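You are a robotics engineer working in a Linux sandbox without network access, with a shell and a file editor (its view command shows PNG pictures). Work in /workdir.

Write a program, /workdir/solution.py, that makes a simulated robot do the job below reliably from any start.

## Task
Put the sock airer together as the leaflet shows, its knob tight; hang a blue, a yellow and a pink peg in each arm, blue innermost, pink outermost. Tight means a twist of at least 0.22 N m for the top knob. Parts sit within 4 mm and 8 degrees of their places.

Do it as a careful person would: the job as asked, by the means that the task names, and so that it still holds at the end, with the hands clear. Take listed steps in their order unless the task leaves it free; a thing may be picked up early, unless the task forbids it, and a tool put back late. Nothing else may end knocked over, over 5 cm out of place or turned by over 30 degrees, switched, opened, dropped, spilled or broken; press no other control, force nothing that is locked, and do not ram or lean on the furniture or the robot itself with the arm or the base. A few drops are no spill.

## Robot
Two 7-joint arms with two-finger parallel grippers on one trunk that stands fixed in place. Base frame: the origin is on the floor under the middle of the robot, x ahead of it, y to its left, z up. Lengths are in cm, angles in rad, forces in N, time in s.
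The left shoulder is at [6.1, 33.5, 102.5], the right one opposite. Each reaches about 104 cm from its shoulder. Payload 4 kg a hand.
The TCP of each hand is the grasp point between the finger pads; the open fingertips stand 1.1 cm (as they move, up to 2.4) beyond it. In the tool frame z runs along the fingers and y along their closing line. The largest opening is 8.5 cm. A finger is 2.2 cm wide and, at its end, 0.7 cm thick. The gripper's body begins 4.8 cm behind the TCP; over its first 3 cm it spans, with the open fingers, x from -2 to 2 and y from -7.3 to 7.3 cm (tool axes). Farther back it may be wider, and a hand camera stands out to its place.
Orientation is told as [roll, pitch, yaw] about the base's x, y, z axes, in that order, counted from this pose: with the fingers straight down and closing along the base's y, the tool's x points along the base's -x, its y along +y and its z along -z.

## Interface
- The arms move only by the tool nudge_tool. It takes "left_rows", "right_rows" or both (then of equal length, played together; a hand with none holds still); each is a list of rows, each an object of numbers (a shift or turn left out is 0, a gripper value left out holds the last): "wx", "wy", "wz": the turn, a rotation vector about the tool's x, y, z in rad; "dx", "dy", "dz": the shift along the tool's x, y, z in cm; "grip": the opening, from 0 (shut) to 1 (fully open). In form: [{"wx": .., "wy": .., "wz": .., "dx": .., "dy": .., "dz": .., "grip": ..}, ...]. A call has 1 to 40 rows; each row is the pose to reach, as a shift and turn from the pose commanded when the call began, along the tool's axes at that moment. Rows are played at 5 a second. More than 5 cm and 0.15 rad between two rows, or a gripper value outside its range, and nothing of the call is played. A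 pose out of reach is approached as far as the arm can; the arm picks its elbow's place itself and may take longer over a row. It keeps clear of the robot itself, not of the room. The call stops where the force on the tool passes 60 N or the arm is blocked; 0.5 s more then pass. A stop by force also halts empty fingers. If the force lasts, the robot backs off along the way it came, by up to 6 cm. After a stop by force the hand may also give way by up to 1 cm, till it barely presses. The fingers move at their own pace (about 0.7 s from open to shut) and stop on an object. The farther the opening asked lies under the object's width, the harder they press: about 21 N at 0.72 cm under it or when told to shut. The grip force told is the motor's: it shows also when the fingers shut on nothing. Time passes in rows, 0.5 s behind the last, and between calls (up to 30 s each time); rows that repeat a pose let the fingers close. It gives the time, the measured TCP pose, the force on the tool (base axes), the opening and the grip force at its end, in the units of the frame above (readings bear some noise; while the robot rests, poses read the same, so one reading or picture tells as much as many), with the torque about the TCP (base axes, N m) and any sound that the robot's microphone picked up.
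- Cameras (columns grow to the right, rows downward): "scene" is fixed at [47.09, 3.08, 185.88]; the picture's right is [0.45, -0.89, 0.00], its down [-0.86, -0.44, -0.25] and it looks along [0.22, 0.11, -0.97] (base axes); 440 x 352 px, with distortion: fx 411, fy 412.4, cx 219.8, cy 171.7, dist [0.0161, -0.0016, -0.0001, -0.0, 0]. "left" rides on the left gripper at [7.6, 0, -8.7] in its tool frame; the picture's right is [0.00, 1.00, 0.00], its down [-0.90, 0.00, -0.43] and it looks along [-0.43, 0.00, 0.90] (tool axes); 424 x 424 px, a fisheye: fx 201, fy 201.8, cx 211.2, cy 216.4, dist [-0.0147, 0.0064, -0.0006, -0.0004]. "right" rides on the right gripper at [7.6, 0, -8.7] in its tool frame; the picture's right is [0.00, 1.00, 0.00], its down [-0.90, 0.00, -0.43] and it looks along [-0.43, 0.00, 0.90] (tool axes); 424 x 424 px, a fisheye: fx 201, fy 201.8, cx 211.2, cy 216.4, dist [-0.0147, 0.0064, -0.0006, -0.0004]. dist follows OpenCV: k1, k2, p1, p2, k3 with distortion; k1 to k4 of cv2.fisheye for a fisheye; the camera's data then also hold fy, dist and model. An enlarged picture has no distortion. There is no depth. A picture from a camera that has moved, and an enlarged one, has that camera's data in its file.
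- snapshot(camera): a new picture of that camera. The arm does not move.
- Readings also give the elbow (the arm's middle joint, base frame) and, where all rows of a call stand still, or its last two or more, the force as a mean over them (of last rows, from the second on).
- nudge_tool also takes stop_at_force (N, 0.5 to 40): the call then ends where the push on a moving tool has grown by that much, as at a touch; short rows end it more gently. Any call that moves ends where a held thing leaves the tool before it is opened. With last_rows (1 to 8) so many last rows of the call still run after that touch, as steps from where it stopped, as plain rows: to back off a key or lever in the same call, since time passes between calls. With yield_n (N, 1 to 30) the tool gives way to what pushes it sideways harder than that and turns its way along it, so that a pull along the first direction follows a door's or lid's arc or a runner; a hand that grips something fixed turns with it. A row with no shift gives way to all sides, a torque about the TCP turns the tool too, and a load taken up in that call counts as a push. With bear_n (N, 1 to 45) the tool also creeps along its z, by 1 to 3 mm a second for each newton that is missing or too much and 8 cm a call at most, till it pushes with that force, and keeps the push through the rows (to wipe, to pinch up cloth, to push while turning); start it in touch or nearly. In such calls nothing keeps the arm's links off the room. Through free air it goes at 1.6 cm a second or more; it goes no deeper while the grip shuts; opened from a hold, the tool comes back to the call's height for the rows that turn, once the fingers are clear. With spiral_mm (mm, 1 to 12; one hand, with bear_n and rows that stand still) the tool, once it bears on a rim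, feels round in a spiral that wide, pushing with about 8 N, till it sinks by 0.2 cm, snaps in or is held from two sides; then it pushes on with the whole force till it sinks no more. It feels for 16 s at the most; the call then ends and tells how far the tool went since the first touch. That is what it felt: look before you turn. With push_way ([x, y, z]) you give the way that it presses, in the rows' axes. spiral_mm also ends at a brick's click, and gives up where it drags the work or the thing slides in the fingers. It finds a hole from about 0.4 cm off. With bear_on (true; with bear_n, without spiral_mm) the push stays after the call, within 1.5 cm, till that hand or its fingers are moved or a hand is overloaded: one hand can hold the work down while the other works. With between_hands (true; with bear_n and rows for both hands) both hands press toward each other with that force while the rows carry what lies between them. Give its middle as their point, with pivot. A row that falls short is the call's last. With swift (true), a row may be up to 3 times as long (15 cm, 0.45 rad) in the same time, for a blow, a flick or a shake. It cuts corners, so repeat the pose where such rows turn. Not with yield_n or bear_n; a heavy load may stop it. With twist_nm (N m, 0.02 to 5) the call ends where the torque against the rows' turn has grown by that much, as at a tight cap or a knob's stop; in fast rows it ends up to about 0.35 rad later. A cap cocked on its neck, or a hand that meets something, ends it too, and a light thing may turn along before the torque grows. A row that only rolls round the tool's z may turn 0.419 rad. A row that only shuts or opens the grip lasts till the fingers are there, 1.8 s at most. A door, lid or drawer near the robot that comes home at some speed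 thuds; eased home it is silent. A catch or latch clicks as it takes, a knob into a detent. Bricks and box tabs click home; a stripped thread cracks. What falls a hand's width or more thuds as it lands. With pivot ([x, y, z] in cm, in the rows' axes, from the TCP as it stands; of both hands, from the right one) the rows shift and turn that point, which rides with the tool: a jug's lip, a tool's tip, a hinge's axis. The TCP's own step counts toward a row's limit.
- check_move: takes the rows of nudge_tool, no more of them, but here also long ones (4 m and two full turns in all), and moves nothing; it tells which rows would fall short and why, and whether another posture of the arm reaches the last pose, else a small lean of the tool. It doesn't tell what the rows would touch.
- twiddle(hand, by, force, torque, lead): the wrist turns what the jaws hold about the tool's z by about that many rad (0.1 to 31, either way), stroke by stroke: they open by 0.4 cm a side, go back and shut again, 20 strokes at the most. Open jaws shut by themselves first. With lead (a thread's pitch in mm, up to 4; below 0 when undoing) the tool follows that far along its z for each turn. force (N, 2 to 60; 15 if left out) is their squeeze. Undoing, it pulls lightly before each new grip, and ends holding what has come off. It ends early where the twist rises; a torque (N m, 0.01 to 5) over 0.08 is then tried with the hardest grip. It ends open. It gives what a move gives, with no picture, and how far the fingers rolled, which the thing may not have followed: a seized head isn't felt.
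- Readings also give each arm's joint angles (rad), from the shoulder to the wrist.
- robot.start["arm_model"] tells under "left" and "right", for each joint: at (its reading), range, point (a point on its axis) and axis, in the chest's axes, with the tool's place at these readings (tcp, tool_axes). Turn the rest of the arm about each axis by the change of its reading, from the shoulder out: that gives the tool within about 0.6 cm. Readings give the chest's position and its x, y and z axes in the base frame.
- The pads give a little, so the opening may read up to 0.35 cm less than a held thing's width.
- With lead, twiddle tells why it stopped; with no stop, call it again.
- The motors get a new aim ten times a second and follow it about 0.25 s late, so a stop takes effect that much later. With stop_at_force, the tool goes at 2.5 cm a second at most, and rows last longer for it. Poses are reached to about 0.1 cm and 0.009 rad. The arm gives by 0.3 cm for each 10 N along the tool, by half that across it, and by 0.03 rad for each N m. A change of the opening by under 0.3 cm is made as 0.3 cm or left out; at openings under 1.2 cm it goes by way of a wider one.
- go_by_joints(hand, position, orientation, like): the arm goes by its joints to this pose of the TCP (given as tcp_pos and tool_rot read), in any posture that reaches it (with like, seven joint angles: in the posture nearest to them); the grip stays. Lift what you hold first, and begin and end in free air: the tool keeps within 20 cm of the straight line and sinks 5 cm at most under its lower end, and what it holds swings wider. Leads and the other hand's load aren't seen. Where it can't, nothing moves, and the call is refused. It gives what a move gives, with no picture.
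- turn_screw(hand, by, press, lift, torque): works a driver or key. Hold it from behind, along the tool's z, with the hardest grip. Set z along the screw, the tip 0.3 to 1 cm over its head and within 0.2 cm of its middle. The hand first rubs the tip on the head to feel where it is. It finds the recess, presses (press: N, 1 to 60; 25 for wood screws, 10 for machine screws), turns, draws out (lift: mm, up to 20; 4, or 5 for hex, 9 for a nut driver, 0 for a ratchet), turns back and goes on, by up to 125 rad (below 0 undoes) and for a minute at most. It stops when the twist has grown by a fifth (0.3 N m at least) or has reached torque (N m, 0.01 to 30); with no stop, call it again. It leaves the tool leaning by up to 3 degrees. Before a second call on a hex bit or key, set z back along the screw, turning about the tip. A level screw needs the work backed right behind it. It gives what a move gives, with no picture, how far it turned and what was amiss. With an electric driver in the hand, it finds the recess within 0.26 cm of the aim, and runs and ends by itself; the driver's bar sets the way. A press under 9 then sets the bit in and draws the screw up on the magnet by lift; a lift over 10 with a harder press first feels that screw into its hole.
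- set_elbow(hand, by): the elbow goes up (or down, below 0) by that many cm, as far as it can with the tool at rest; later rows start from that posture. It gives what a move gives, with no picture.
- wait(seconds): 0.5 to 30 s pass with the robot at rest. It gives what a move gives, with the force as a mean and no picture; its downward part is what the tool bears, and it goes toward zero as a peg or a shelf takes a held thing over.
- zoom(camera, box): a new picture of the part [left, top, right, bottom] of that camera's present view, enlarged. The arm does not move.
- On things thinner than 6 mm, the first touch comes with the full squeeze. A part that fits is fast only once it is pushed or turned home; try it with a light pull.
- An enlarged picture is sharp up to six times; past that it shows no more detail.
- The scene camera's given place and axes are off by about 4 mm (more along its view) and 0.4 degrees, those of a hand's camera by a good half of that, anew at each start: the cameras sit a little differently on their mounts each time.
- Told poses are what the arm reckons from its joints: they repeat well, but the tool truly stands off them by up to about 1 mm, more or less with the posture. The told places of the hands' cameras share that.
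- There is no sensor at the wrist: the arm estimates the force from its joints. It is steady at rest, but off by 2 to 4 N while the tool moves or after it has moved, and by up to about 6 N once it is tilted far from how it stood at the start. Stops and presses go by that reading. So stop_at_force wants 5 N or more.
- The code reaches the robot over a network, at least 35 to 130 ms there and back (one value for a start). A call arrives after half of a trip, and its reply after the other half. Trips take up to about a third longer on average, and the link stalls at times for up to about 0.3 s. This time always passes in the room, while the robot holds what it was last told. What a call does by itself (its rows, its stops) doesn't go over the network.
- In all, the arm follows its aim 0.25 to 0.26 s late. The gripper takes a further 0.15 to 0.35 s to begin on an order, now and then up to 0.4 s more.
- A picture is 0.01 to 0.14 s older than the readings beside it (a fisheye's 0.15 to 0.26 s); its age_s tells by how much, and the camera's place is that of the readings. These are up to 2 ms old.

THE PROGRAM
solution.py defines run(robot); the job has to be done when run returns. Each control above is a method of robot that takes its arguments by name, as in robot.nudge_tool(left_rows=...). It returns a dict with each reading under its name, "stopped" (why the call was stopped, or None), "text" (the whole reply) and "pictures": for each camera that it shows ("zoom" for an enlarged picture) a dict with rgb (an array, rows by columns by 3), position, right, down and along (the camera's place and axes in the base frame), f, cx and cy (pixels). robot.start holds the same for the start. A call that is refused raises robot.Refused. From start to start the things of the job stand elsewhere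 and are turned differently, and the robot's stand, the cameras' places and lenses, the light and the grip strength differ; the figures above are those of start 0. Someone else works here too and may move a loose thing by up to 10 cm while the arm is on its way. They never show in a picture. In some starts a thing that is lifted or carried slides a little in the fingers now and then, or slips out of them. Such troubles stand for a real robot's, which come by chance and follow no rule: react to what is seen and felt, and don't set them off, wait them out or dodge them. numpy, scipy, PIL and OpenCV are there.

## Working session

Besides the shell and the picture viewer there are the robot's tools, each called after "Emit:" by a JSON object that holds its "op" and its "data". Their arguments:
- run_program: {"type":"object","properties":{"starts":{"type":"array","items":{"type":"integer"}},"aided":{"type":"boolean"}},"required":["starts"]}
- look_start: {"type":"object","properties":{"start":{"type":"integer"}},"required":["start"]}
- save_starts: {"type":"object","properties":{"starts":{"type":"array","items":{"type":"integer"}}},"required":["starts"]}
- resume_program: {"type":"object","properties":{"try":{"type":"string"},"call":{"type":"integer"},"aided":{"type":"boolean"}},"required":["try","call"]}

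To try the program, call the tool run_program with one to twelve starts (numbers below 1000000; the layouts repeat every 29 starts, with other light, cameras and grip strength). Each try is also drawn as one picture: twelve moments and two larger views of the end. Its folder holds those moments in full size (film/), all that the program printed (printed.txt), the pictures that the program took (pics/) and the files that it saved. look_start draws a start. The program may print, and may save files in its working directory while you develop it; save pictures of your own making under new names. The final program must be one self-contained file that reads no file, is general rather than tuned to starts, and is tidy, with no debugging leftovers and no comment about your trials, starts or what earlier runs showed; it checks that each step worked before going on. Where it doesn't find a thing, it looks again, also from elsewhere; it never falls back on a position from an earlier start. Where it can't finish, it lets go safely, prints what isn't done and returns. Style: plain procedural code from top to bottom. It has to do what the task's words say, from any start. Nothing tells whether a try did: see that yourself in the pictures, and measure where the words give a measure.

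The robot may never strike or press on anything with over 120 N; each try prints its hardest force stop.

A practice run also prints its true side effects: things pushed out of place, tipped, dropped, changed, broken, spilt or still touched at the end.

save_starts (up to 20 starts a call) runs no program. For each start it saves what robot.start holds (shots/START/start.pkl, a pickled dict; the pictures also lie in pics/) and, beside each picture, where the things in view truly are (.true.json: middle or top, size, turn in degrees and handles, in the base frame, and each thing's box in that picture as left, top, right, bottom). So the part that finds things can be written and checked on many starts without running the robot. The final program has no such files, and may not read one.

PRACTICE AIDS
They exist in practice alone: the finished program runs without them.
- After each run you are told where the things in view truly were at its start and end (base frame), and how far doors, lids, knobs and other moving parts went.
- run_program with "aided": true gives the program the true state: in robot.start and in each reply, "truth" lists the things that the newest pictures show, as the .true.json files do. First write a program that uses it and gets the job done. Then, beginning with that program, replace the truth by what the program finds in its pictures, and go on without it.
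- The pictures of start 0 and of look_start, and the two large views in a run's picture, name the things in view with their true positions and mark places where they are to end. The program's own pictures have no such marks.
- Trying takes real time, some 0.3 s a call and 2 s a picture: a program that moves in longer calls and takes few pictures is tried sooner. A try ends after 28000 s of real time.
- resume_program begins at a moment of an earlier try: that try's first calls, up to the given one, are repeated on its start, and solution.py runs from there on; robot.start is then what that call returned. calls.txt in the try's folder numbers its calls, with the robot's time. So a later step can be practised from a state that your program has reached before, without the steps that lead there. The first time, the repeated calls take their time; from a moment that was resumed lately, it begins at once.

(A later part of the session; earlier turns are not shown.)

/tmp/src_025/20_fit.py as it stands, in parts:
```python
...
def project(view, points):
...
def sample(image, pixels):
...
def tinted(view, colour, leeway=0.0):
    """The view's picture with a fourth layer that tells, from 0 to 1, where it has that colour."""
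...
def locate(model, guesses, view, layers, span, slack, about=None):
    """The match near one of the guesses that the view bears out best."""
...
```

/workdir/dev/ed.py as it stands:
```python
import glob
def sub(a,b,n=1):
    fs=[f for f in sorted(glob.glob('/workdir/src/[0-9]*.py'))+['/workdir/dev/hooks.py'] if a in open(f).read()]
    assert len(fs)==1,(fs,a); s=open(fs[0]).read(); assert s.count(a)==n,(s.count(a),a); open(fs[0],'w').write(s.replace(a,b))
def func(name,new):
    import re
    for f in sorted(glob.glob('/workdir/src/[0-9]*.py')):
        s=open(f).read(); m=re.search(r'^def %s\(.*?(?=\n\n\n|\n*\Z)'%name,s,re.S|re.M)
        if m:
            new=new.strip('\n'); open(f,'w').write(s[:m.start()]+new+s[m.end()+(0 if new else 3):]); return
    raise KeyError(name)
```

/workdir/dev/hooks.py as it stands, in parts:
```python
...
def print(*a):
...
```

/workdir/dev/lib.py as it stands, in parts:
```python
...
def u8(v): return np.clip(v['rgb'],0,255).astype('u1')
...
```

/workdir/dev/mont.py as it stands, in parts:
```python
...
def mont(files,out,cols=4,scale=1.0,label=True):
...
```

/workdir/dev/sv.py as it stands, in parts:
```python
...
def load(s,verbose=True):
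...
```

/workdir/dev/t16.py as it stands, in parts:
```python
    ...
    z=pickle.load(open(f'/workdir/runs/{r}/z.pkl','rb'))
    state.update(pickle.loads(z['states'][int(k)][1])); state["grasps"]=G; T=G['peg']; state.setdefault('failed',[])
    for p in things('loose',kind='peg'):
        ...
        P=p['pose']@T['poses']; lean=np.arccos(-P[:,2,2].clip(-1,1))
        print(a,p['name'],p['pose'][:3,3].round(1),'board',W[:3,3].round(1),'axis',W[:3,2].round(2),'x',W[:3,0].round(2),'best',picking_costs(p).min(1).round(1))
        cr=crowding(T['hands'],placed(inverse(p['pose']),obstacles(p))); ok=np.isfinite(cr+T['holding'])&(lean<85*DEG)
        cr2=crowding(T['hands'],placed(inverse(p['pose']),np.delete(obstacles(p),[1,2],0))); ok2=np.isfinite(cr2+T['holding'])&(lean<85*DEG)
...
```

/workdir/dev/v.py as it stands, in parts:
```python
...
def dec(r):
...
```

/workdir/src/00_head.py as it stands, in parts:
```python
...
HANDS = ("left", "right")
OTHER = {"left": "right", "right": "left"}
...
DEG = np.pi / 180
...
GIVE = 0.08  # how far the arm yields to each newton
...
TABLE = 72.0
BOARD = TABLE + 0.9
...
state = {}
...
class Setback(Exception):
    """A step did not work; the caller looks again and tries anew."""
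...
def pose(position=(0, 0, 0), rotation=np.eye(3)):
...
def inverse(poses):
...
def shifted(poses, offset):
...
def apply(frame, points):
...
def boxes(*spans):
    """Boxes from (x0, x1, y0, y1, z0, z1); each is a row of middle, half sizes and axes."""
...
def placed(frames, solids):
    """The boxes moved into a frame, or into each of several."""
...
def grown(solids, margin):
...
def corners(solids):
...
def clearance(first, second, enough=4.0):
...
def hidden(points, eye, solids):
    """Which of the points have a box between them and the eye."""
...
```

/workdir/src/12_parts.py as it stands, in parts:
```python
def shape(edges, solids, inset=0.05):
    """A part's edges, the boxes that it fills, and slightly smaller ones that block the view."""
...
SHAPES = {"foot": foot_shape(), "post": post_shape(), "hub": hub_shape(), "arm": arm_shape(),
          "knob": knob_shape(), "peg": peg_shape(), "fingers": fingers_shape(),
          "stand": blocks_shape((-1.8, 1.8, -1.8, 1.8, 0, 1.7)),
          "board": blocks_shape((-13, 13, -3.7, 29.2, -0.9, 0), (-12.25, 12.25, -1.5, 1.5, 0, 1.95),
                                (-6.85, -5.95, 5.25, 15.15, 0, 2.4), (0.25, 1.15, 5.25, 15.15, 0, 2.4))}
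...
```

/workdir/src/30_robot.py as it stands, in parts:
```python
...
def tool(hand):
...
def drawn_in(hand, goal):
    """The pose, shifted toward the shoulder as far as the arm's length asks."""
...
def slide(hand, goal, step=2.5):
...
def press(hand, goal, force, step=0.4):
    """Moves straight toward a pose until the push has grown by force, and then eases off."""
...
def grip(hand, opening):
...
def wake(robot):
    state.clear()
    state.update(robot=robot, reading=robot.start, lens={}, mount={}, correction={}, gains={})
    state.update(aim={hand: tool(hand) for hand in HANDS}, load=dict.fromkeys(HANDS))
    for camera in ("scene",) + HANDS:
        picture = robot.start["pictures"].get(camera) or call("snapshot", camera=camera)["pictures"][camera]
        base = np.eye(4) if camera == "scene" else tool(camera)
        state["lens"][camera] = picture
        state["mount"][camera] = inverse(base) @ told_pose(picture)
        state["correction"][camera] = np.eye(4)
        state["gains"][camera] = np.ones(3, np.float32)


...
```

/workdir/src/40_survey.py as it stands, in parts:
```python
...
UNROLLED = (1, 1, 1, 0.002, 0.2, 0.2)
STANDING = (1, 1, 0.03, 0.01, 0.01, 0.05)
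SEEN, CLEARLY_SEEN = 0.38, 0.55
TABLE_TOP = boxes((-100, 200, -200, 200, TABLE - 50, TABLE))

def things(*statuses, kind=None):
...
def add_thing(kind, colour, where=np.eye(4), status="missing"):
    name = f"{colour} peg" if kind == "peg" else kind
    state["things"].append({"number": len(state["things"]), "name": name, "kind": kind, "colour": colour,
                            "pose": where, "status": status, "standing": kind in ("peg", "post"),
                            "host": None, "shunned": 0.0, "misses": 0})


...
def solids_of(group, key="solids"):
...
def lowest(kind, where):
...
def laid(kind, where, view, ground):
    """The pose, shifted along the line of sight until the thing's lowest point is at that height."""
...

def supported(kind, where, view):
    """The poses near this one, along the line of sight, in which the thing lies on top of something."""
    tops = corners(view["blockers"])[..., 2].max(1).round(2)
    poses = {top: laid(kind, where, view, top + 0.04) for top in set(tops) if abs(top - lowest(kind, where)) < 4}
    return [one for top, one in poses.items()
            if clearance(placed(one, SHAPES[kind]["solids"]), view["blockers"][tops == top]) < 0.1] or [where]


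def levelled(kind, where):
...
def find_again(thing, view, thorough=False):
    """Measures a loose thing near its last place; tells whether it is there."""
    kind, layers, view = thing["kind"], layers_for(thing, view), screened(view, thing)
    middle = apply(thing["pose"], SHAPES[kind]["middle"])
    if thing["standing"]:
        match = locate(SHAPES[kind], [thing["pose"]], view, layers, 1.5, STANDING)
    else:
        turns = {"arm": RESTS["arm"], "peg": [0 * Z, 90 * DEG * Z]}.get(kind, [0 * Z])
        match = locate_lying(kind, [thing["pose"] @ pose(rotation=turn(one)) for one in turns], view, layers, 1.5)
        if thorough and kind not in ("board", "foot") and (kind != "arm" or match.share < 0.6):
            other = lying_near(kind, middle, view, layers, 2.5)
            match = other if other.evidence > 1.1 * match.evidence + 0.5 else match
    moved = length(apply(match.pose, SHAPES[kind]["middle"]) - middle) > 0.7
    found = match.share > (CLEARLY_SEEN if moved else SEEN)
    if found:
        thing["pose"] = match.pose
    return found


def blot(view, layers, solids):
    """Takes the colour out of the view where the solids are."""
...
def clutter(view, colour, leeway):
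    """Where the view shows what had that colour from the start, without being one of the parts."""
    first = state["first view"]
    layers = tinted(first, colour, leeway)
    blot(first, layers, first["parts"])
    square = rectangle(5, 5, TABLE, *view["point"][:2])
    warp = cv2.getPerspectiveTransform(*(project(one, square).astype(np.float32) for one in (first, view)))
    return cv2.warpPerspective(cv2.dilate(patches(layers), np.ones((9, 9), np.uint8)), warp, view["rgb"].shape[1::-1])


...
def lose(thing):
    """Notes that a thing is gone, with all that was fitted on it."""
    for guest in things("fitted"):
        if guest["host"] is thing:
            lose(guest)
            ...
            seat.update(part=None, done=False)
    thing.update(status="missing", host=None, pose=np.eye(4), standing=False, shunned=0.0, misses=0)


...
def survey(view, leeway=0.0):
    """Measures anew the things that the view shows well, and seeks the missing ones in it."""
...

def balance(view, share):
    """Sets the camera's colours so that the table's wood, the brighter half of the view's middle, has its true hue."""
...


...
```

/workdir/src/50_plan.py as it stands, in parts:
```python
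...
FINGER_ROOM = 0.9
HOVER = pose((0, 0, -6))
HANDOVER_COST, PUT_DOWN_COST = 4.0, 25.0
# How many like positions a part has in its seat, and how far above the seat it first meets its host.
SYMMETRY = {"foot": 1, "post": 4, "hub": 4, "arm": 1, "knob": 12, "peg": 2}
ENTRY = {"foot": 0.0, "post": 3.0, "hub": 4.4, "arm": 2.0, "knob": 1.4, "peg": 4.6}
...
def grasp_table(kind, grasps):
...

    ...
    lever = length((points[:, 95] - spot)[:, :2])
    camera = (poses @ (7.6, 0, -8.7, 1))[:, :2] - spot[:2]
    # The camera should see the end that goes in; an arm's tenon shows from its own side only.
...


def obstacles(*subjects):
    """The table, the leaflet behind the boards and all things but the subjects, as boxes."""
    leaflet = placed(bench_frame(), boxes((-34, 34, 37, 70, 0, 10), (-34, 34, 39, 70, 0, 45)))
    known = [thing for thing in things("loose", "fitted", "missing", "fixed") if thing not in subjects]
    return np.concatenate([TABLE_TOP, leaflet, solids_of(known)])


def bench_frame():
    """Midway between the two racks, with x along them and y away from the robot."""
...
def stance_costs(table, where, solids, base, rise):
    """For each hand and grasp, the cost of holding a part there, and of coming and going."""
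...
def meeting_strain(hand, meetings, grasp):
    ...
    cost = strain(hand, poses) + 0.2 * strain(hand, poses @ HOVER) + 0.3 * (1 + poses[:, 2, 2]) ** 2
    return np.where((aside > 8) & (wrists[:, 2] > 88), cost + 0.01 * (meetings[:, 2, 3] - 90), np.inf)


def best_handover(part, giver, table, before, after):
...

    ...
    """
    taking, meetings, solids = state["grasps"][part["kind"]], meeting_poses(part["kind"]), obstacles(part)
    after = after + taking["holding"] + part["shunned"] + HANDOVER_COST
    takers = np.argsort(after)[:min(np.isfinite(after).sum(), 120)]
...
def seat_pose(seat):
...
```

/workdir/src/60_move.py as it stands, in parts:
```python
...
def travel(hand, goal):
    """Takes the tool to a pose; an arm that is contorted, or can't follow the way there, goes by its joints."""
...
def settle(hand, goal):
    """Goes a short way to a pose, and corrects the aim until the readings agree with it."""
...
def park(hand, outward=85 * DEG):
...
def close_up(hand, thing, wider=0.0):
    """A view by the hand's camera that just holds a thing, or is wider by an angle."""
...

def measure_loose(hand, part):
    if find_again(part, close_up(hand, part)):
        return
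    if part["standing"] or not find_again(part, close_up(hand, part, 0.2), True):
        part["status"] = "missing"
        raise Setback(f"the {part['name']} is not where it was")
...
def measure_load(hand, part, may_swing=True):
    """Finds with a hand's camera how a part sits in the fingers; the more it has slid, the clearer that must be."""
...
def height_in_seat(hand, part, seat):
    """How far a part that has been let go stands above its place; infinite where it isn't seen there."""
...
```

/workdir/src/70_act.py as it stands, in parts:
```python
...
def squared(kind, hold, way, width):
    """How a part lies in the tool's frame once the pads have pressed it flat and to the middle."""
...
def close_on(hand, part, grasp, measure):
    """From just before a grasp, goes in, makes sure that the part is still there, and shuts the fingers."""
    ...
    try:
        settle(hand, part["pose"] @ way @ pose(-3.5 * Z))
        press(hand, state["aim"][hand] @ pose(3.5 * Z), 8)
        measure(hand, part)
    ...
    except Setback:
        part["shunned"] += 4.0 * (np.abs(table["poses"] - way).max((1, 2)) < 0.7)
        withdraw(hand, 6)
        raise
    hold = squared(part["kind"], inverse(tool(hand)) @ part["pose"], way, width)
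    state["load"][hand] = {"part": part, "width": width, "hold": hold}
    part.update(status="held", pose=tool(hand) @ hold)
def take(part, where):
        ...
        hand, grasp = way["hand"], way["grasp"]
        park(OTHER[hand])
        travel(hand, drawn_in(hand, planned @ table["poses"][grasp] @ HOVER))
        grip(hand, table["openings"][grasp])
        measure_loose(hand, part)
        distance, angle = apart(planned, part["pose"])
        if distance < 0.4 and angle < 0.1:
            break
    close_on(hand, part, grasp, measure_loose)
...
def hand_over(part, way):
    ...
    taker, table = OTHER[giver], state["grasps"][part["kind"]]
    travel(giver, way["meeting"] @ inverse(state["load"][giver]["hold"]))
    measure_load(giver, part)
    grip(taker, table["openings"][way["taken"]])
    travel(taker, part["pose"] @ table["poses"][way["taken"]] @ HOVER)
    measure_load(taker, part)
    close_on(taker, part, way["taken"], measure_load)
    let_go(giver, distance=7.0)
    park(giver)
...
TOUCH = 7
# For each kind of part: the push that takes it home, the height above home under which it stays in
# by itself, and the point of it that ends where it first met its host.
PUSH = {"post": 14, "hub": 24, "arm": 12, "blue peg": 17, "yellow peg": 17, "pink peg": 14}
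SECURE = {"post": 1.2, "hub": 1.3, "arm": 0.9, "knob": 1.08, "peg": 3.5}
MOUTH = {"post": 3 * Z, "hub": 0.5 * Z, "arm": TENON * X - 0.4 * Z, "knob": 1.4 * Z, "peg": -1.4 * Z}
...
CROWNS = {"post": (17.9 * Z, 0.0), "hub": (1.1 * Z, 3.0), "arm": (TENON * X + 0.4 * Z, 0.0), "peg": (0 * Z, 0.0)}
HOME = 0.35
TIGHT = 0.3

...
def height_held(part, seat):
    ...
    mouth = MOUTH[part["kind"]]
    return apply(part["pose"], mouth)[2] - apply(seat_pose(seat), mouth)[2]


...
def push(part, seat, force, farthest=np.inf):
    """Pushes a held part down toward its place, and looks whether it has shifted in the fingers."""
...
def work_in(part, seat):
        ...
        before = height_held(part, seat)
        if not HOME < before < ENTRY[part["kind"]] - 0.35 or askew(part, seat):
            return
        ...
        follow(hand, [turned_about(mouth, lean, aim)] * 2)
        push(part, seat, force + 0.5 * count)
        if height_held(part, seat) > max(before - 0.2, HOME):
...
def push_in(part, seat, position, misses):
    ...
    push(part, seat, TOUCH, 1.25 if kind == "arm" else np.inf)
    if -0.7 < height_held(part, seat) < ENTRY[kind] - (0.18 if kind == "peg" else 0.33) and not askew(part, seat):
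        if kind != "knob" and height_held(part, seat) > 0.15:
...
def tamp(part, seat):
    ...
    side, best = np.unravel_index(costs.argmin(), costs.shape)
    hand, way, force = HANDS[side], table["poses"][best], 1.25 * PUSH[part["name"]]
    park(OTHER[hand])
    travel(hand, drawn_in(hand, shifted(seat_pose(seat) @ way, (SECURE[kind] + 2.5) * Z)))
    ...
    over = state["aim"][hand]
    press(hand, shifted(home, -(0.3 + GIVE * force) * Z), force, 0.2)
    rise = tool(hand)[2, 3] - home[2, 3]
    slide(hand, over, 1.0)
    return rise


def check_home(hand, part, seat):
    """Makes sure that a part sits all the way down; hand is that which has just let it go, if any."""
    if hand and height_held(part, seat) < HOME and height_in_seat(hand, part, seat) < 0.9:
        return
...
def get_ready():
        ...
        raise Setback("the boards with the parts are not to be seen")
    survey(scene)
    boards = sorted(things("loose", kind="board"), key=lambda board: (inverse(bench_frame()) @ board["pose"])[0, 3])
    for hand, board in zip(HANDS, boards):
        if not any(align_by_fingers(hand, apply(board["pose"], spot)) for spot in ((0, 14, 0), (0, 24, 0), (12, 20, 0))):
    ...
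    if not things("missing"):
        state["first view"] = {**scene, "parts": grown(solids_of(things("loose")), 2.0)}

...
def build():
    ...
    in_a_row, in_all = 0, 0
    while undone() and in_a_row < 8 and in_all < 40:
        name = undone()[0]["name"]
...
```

```bash
cd /workdir; python - <<'E'
import sys; sys.path.insert(0,'dev')
from ed import *
func('supported','''def supported(kind, where, view):
    """The poses near this one, along the line of sight, in which the thing lies on top of something."""
    solids, tops = SHAPES[kind]["solids"], corners(view["blockers"])[..., 2].max(1).round(2)
    poses = {top: laid(kind, where, view, top + 0.04) for top in set(tops) if abs(top - lowest(kind, where)) < 4}
    return [one for top, one in poses.items()
            if clearance(placed(one, solids), view["blockers"][tops == top]) < 0.1
            and clearance(placed(one, solids), view["blockers"][tops < top + 2]) > -0.6] or [where]
''')
sub('''    blot(first, layers, first["parts"])
''','''    blot(first, layers, grown(solids_of(thing for thing in first["things"] if thing["colour"] == colour), 2.0))
''')
sub('np.ones((9, 9), np.uint8)), warp, view["rgb"].shape[1::-1])','np.ones((13, 13), np.uint8)), warp, view["rgb"].shape[1::-1])')
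sub('''{**scene, "parts": grown(solids_of(things("loose")), 2.0)}''','''{**scene, "things": [dict(thing) for thing in things("loose")]}''')
sub('''STANDING = (1, 1, 0.03, 0.01, 0.01, 0.05)
''','''STANDING = (1, 1, 0.03, 0.01, 0.01, 0.05)
LEANING = (1, 1, 0.2, 0.15, 0.15, 0.1)
''')
sub('''        match = locate(SHAPES[kind], [thing["pose"]], view, layers, 1.5, STANDING)
    else:''','''        match = locate(SHAPES[kind], [thing["pose"]], view, layers, 1.5, STANDING)
        if match.share < CLEARLY_SEEN and view["camera"] != "scene":
            leaning = locate(SHAPES[kind], [thing["pose"]], view, layers, 1.5, LEANING)
            match = leaning if leaning.share > match.share + 0.12 else match
    else:''')
func('measure_loose','''def measure_loose(hand, part):
    if not find_again(part, close_up(hand, part)) and not find_again(part, close_up(hand, part, 0.2), True):
        part["status"] = "missing"
        raise Setback(f"the {part['name']} is not where it was")
''')
# leaflet
sub('''def balance(view, share):''','''def find_leaflet(view):
    """Boxes round the leaflet, which leans back from where the bare wood behind the boards ends."""
    depths = np.arange(34, 52, 0.5)
    spans = []
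    for x in range(-45, 45, 9):
        strip = apply(bench_frame(), [[(x + aside, y, TABLE - BOARD) for aside in range(-2, 12)] for y in depths])
        bare = sample(tinted(view, "brown", 0.14), project(view, strip))[..., 3].mean(1) > 0.85
        front = depths[~bare].min(initial=depths[-1]) - 1
        spans += [(x, x + 9, front, 70, -1, 10), (x, x + 9, front + 2, 70, -1, 45)]
    return placed(bench_frame(), boxes(*spans))


def balance(view, share):''')
func('obstacles','''def obstacles(*subjects):
    """The table, the leaflet and all things but the subjects, as boxes."""
    known = [thing for thing in things("loose", "fitted", "missing", "fixed") if thing not in subjects]
    return np.concatenate([TABLE_TOP, state["leaflet"], solids_of(known)])
''')
sub('''    survey(scene)
    boards = sorted(''','''    survey(scene)
    state["leaflet"] = find_leaflet(scene)
    boards = sorted(''')
# failed poses
sub('''"host": None, "shunned": 0.0, "misses": 0}''','''"host": None, "misses": 0}''')
sub('''standing=False, shunned=0.0, misses=0)''','''standing=False, misses=0)''')
sub('''load=dict.fromkeys(HANDS))''','''load=dict.fromkeys(HANDS), tried=[])''')
func('picking_costs','''def failures(poses):
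    """A cost for grasps near those that have been tried in vain."""
    return 4.0 * sum((np.abs((poses - one) * (2, 2, 2, 1)).max((1, 2)) < 1 for one in state["tried"]))


def picking_costs(part, solids=None):
    table, solids = state["grasps"][part["kind"]], obstacles(part) if solids is None else solids
    poses = part["pose"] @ table["poses"]
    lean = np.arccos(np.clip(-poses[:, 2, 2], -1, 1))
    base = table["holding"] + failures(poses) + (lean / (70 * DEG)) ** 2
    if not part["standing"]:
        base += 3 * hidden((poses @ CAMERA)[:, :3], apply(part["pose"], SHAPES[part["kind"]]["middle"]), solids)
    return stance_costs(table, part["pose"], solids, np.where(lean < 85 * DEG, base, np.inf), 3)
''')
sub('''(poses @ (7.6, 0, -8.7, 1))''','''(poses @ CAMERA)''')
sub('''HOVER = pose((0, 0, -6))
''','''HOVER = pose((0, 0, -6))
CAMERA = np.array([7.6, 0, -8.7, 1])
''')
sub('''taking["holding"] + part["shunned"] + HANDOVER_COST''','''taking["holding"] + HANDOVER_COST''')
sub('''np.where((aside > 8) & (wrists[:, 2] > 88), cost + 0.01 * (meetings[:, 2, 3] - 90), np.inf)''','''np.where((aside > 8) & (wrists[:, 2] > 88), cost + failures(poses) + 0.01 * (poses[:, 2, 3] - 90), np.inf)''')
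sub('''        part["shunned"] += 4.0 * (np.abs(table["poses"] - way).max((1, 2)) < 0.7)
''','')
sub('''    hold = squared(part["kind"], inverse(tool(hand)) @ part["pose"], way, width)
''','''    state["tried"].pop()
    hold = squared(part["kind"], inverse(tool(hand)) @ part["pose"], way, width)
''')
sub('''        park(OTHER[hand])
        travel(hand, drawn_in(hand, planned @ table["poses"][grasp] @ HOVER))
        grip(hand, table["openings"][grasp])
        measure_loose(hand, part)
''','''        park(OTHER[hand])
        state["tried"].append(planned @ table["poses"][grasp])
        travel(hand, drawn_in(hand, state["tried"][-1] @ HOVER))
        grip(hand, table["openings"][grasp])
        measure_loose(hand, part)
        state["tried"].pop()
''')
sub('''    try:
        settle(hand, part["pose"] @ way @ pose(-3.5 * Z))''','''    state["tried"].append(part["pose"] @ way)
    try:
        settle(hand, part["pose"] @ way @ pose(-3.5 * Z))''')
sub('''    travel(giver, way["meeting"] @ inverse(state["load"][giver]["hold"]))
''','''    state["tried"].append(way["meeting"] @ table["poses"][way["taken"]])
    travel(giver, way["meeting"] @ inverse(state["load"][giver]["hold"]))
''')
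sub('''    measure_load(taker, part)
    close_on(''','''    measure_load(taker, part)
    state["tried"].pop()
    close_on(''')
sub('in_a_row < 8 and in_all < 40','in_a_row < 12 and in_all < 50')
E
cd dev; export OMP_NUM_THREADS=1; python - <<'E'
from v import *
ims=[]
for r in (25,26,44,79,80,86):
    z=pickle.load(open(f'/workdir/runs/027_start{r}/z.pkl','rb')); state.update(pickle.loads(z['states'][0][1]))
    f=pickle.load(open(f'/workdir/runs/027_start{r}/first.pkl','rb')); f.pop('chroma'); f['rgb']=f['rgb'].astype('f4')
    t=time.time(); L=find_leaflet(f); print(r,(placed(inverse(bench_frame()),L)[::2,1]*2-70).round(1),time.time()-t)
    im=u8(f).copy(); m=tinted(f,'brown',.14)[...,3]; im[...,2]=np.where(m<.5,255,im[...,2])
    im=cv2.resize(im,None,fx=.28,fy=.28,interpolation=cv2.INTER_AREA)
    for c in corners(L[::2]):
        p=project(f,c[[0,4]])*.28; cv2.line(im,tuple(p[0].astype(int).tolist()),tuple(p[1].astype(int).tolist()),(255,0,0),2)
    ims.append(im[:400])
    if r==44:
        v=z['views'][-1]; w=dec(v); l=tinted(w,'pink',.02)
        for s in (STANDING,LEANING): m=locate(SHAPES['peg'],v['guesses'],w,l,1.5,s); print(m.share,m.pose[:3,2:].T)
mont(ims,'/workdir/pics/a.png',3,1)
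E
```

```text
25 [50.5 40.5 33.  33.  33.  35.  37.  39.  50.5 50.5] 0.969454288482666
26 [50.5 50.5 47.  46.  45.  43.5 42.5 42.5 50.5 50.5] 0.8503451347351074
44 [50.5 50.5 45.  36.5 37.  40.  43.5 46.5 50.5 50.5] 0.7729744911193848
0.3049975587412587 [[ -0.002  -0.003   1.   ]
 [ 63.415 -10.248  78.861]]
0.6746945155327747 [[ -0.135   0.017   0.991]
 [ 63.375 -10.272  78.845]]
79 [45.5 36.5 35.5 35.  34.  33.5 33.5 50.5 50.5 50.5] 0.783686637878418
80 [50.5 50.5 50.5 47.5 47.5 47.  46.5 46.5 46.5 50.5] 0.7401223182678223
86 [50.5 39.  39.  40.  41.  42.  43.  50.5 50.5 50.5] 0.6796252727508545
```

View /workdir/pics/a.png

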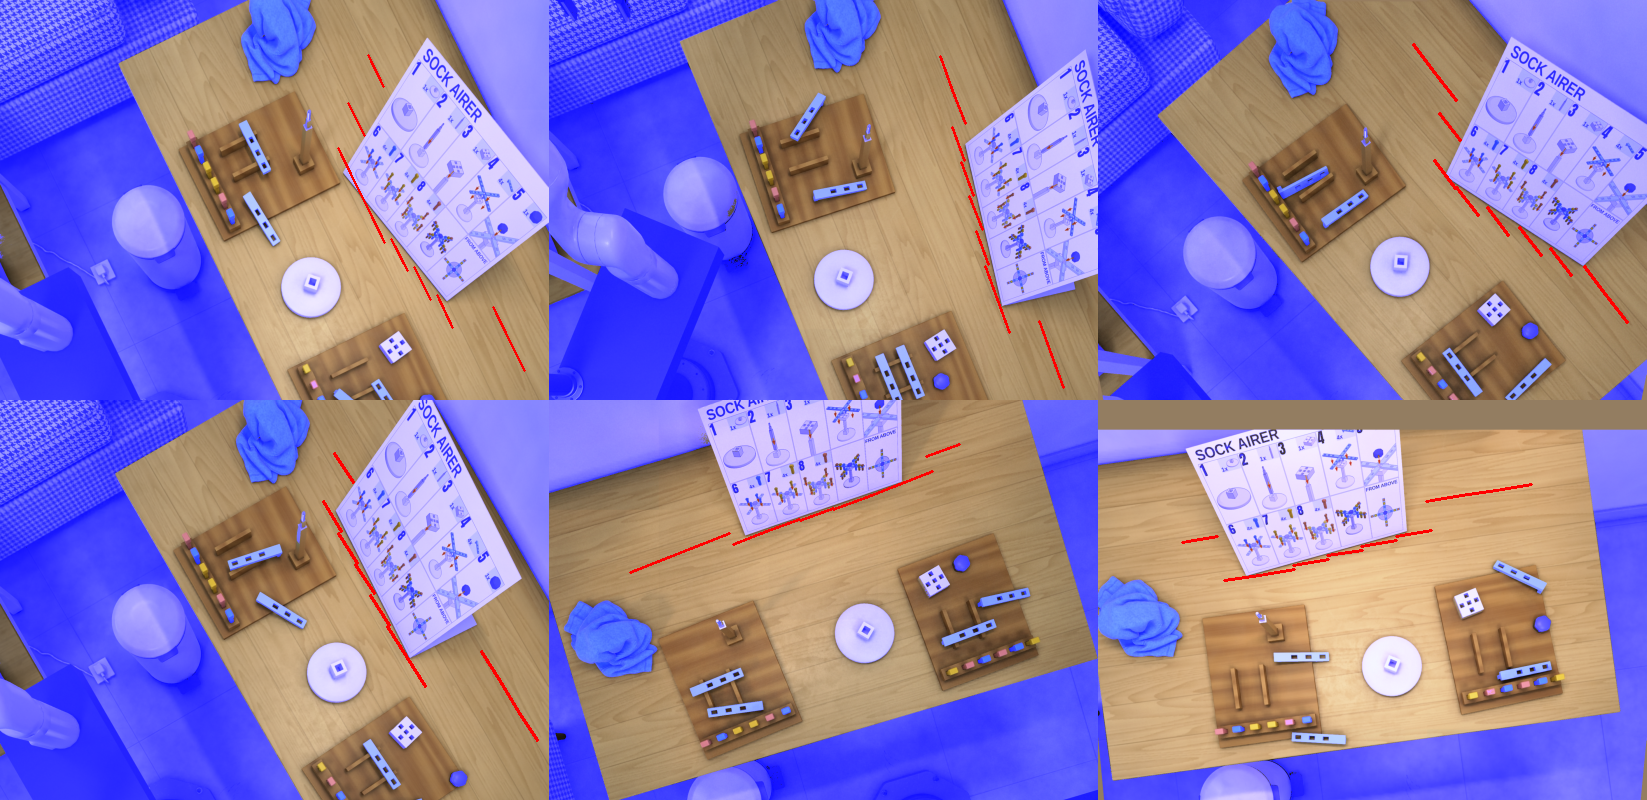

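```bash
cd /workdir; python - <<'E'
import sys; sys.path.insert(0,'dev')
from ed import *
func('find_leaflet','''def find_leaflet(view):
    """Boxes round the leaflet, which leans back from where the bare wood behind the boards ends."""
    depths, wood, parts = np.arange(34, 52, 0.5), tinted(view, "brown", 0.14), grown(solids_of(things("loose")), 0.5)
    spans = []
    for x in range(-45, 45, 9):
        strip = apply(bench_frame(), [(x + aside, y, TABLE - BOARD) for y in depths for aside in range(-2, 12)])
        bare = (sample(wood, project(view, strip)[None])[0, :, 3] > 0.5) | hidden(strip, view["pose"][:3, 3], parts)
        front = depths[bare.reshape(len(depths), -1).mean(1) < 0.85].min(initial=depths[-1]) - 1
        spans += [(x, x + 9, front, 70, -1, 10), (x, x + 9, front + 3.5, 70, -1, 45)]
    return placed(bench_frame(), boxes(*spans))
''')
sub('''# For each kind of part: the push that takes it home, the height above home under which it stays in
# by itself, and the point of it that ends where it first met its host.
PUSH = {"post": 14, "hub": 24, "arm": 12, "blue peg": 17, "yellow peg": 17, "pink peg": 14}
''','''# For each part: the push that takes it home, the hardest push that the airer stands there, the height above
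# home under which it stays in by itself, and the point of it that ends where it first met its host.
PUSH = {"post": 14, "hub": 24, "arm": 12, "blue peg": 17, "yellow peg": 17, "pink peg": 14}
HARDEST = {"post": 30, "hub": 38, "arm": 24, "blue peg": 38, "yellow peg": 38, "pink peg": 20}
''')
sub('''HOME = 0.35
''','''HOME = 0.28
SAG = {"blue peg": 0.1, "yellow peg": 0.17, "pink peg": 0.24}  # of the airer, under a hand that barely presses
''')
sub('''    return apply(part["pose"], mouth)[2] - apply(seat_pose(seat), mouth)[2]
''','''    return apply(part["pose"], mouth)[2] - apply(seat_pose(seat), mouth)[2] + SAG.get(part["name"], 0)
''')
sub('''push(part, seat, force + 0.5 * count)''','''push(part, seat, force + count / 12 * (HARDEST[part["name"]] - force))''')
sub('''(0.18 if kind == "peg" else 0.33)''','''(0.12 if kind == "peg" else 0.33)''')
sub('''if not HOME < before < ENTRY[part["kind"]] - 0.35 or''','''if not HOME < before < ENTRY[part["kind"]] - 0.3 or''')
sub('''    hand, way, force = HANDS[side], table["poses"][best], 1.25 * PUSH[part["name"]]
''','''    hand, way = HANDS[side], table["poses"][best]
''')
sub('''    press(hand, shifted(home, -(0.3 + GIVE * force) * Z), force, 0.2)
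    rise = tool(hand)[2, 3] - home[2, 3]
    slide(hand, over, 1.0)
    return rise
''','''    for force in (PUSH[part["name"]], HARDEST[part["name"]]):
        press(hand, shifted(home, -(0.3 + GIVE * force) * Z), force, 0.25)
        rise = tool(hand)[2, 3] - home[2, 3] + SAG.get(part["name"], 0)
        slide(hand, over, 1.0)
        if rise <= HOME:
            break
    return rise
''')
sub('''height_in_seat(hand, part, seat) < 0.9:''','''height_in_seat(hand, part, seat) < 0.45:''')
sub('''    return 4.0 * sum((np.abs((poses - one) * (2, 2, 2, 1)).max((1, 2)) < 1 for one in state["tried"]))''','''    return 4.0 * sum(np.abs((poses - one) * (2, 2, 2, 1)).max((1, 2)) < 1 for one in state["tried"])''')
E
grep -h "seated.*knob" -A1 runs/02[157]*/log.txt | grep rise | awk '$4<0.6{print $4}' | sort -n | tr '\n' ' '; for k in post hub arm; do echo; echo $k; for f in runs/02[157]*/log.txt; do awk -v k=$k '/ STEP /{n=$5} /off seat/&&n==k{s=$0; sub(/.*off seat/,"",s); gsub(/[][]/," ",s); split(s,a," "); h=a[3]} /seated/&&n==k{print h}' $f; done | sort -n | tail -6 | tr '\n' ' '; done; cat dev/pl.py | head -30
```

```text
0.00 0.00 0.00 0.00 0.00 0.00 0.00 0.00 0.00 0.00 0.00 0.00 0.00 0.00 0.00 0.00 0.00 0.00 0.00 0.00 0.00 0.00 0.00 0.00 0.00 0.00 0.00 0.00 0.00 0.00 0.00 0.00 0.00 0.00 0.00 0.00 0.00 0.00 0.00 0.00 0.00 0.00 0.00 0.00 0.01 0.01 0.02 0.02 0.02 0.02 0.02 0.03 0.04 0.04 0.04 0.06 0.29 0.31 0.32 0.32 0.33 0.33 0.33 0.34 0.35 0.35 0.35 0.36 0.36 0.36 0.36 0.36 0.37 0.37 0.37 0.37 0.37 0.37 0.38 0.38 0.39 0.40 0.41 0.43 
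post
0.12 0.12 0.13 0.14 0.16 0.17 
hub
0.05 0.06 0.08 0.09 0.1 0.15 
arm
0.18 0.19 0.2 0.21 0.24 0.38 from lib import *
t=time.time(); state['grasps']={k:grasp_table(k,grasp_list(k)) for k in SYMMETRY}; print({k:len(v['poses']) for k,v in state['grasps'].items()},time.time()-t)
for s in sys.argv[1:]:
    state['things']=pickle.load(open(f'/tmp/things{s}.pkl','rb'))
    for t in state['things']: t.update(host=None,shunned=0.)
    seats=list_seats(); foot=things('loose',kind='foot')[0]; t0=time.time(); W=building_site(foot)
    print(s,'site',W[:2,3],(inverse(bench_frame())@W)[:2,3],int(np.arctan2(W[1,0],W[0,0])/DEG)%90,end=': ')
    while True:
        op=[x for x in seats if x['part'] is None]
        if not op: break
        op=[x for x in op if x['name']==op[0]['name']]
        if op[0]['name']=='foot': p,se,w=foot,op[0],W
        else:
            p,se=next_pair([t for t in things('loose') if t['name']==op[0]['name']],op); w=seat_pose(se)
        T=state['grasps'][p['kind']]; b=best_way(p,w,T,picking_costs(p))
        print('%s:%s%s%.1f/%d'%(p['name'][:2]+('(%.0f)'%apply(T['poses'][b.get('taken',b['grasp'])],(7.6,0,-8.7))[0] if p['kind']=='arm' else ''),b['hand'][0].upper(),'*' if b['meeting'] is not None else '',b['cost'],np.arccos(-(p['pose']@T['poses'][b['grasp']])[2,2].clip(-1,1))/DEG+.5),end=' ')
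        p.update(pose=w,status='fitted'); se['part']=p
    print('%.0fs'%(time.time()-t0))
```

```bash
cd /workdir/dev; export OMP_NUM_THREADS=1 OPENBLAS_NUM_THREADS=1; sed -i "s/    seats=list_seats(); foot=/    state.update(tried=[],leaflet=placed(bench_frame(),boxes((-45,45,33,70,-1,10),(-45,45,36.5,70,-1,45))))\n&/" pl.py; sed -i "s/state.setdefault('failed',\[\])/state.setdefault('tried',[])\n    if 'leaflet' not in pickle.loads(z['states'][0][1]): f=pickle.load(open(f'\/workdir\/runs\/{r}\/first.pkl','rb')); f.pop('chroma'); f['rgb']=f['rgb'].astype('f4'); state['leaflet']=find_leaflet(f)/" t16.py; python t16.py 027_start25:28 027_start26:38 027_start86:32 | grep best | cut -c1-60,100-; ls /tmp/things*.pkl | wc -l; (python pl.py 0 1 2 3 4 5 6 7 8 9 10 11 12 13 14 > /tmp/a.txt & python pl.py 15 16 17 18 19 20 21 22 23 24 25 26 27 28 > /tmp/b.txt; wait); cat /tmp/a.txt /tmp/b.txt | python3 -c "
import sys,re
for l in sys.stdin:
    if 'site' in l: print(l.split()[0],[w for w in l.split() if re.search(r':[LR]',w) and (('*' in w) or 'inf' in w or float(re.search(r'([\d.]+)/',w).group(1))>6)])
"
```

```text
027_start25:28 blue peg [78.6 10.6 72.9] board [-24.4  20.3 7 -0.5   0.  ] best [inf inf]
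027_start26:38 blue peg [80.5 57.3 72.9] board [-12.1  34.4 7 -0.49  0.  ] best [2.4 inf]
027_start26:38 blue peg [62.6 71.4 72.9] board [24.  34.  -017 0.  ] best [5.9 inf]
027_start26:38 yellow peg [73.2 68.2 72.9] board [-25.1  36.  0.12 -0.  ] best [1.6 inf]
027_start86:32 yellow peg [72.2 -4.5 72.9] board [-13.6   8.  0.95 -0.  ] best [12.6  4.8]
12
15 ['ar(8):L6.3/44', 'ar(15):L*13.0/24']
16 ['ar(-13):R*9.1/17']
17 ['ar(-15):R*9.8/40']Traceback (most recent call last):
  File "/workdir/dev/pl.py", line 4, in <module>
    state['things']=pickle.load(open(f'/tmp/things{s}.pkl','rb'))
                                ~~~~^^^^^^^^^^^^^^^^^^^^^^^^^^^^
FileNotFoundError: [Errno 2] No such file or directory: '/tmp/things0.pkl'
Traceback (most recent call last):
  File "/workdir/dev/pl.py", line 4, in <module>
    state['things']=pickle.load(open(f'/tmp/things{s}.pkl','rb'))
                                ~~~~^^^^^^^^^^^^^^^^^^^^^^^^^^^^
FileNotFoundError: [Errno 2] No such file or directory: '/tmp/things18.pkl'
```

```bash
cd /workdir/dev; export OMP_NUM_THREADS=1 OPENBLAS_NUM_THREADS=1; L=$(ls /tmp/things*.pkl | grep -o '[0-9]*' | grep -v -x -e 15 -e 16 -e 17); python pl.py $L | python3 -c "
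import sys,re
for l in sys.stdin:
    if 'site' in l: print(l.split()[0],[w for w in l.split() if re.search(r':[LR]',w) and (('*' in w) or 'inf' in w or float(re.search(r'([\d.]+)/',w).group(1))>6)])
"; cd ..; rm -rf runs/026* runs/028* runs/029*; rm -f runs/027*/s*.pkl; df -h . | tail -1; python dev/build.py dev 90
```

```text
11 []
13 ['ar(-10):L6.2/13', 'ar(-15):R*10.8/20']
19 ['ar(-13):R*11.1/15']
23 ['ar(-15):L*11.3/30', 'ar(-15):L*9.0/35']
27 ['ar(-4):R*13.2/16', 'ar(-5):R*21.1/42']
28 ['ar(-18):R7.4/20', 'ar(-10):L6.3/27', 'ar(-17):R9.3/32']
3 ['ar(6):R*13.1/15', 'ar(-8):R11.1/21']
6 []
8 ['ar(-15):L*10.3/0', 'ar(-15):R*13.5/17']
/dev/vda        252G  2.4G   79G   3% /
```

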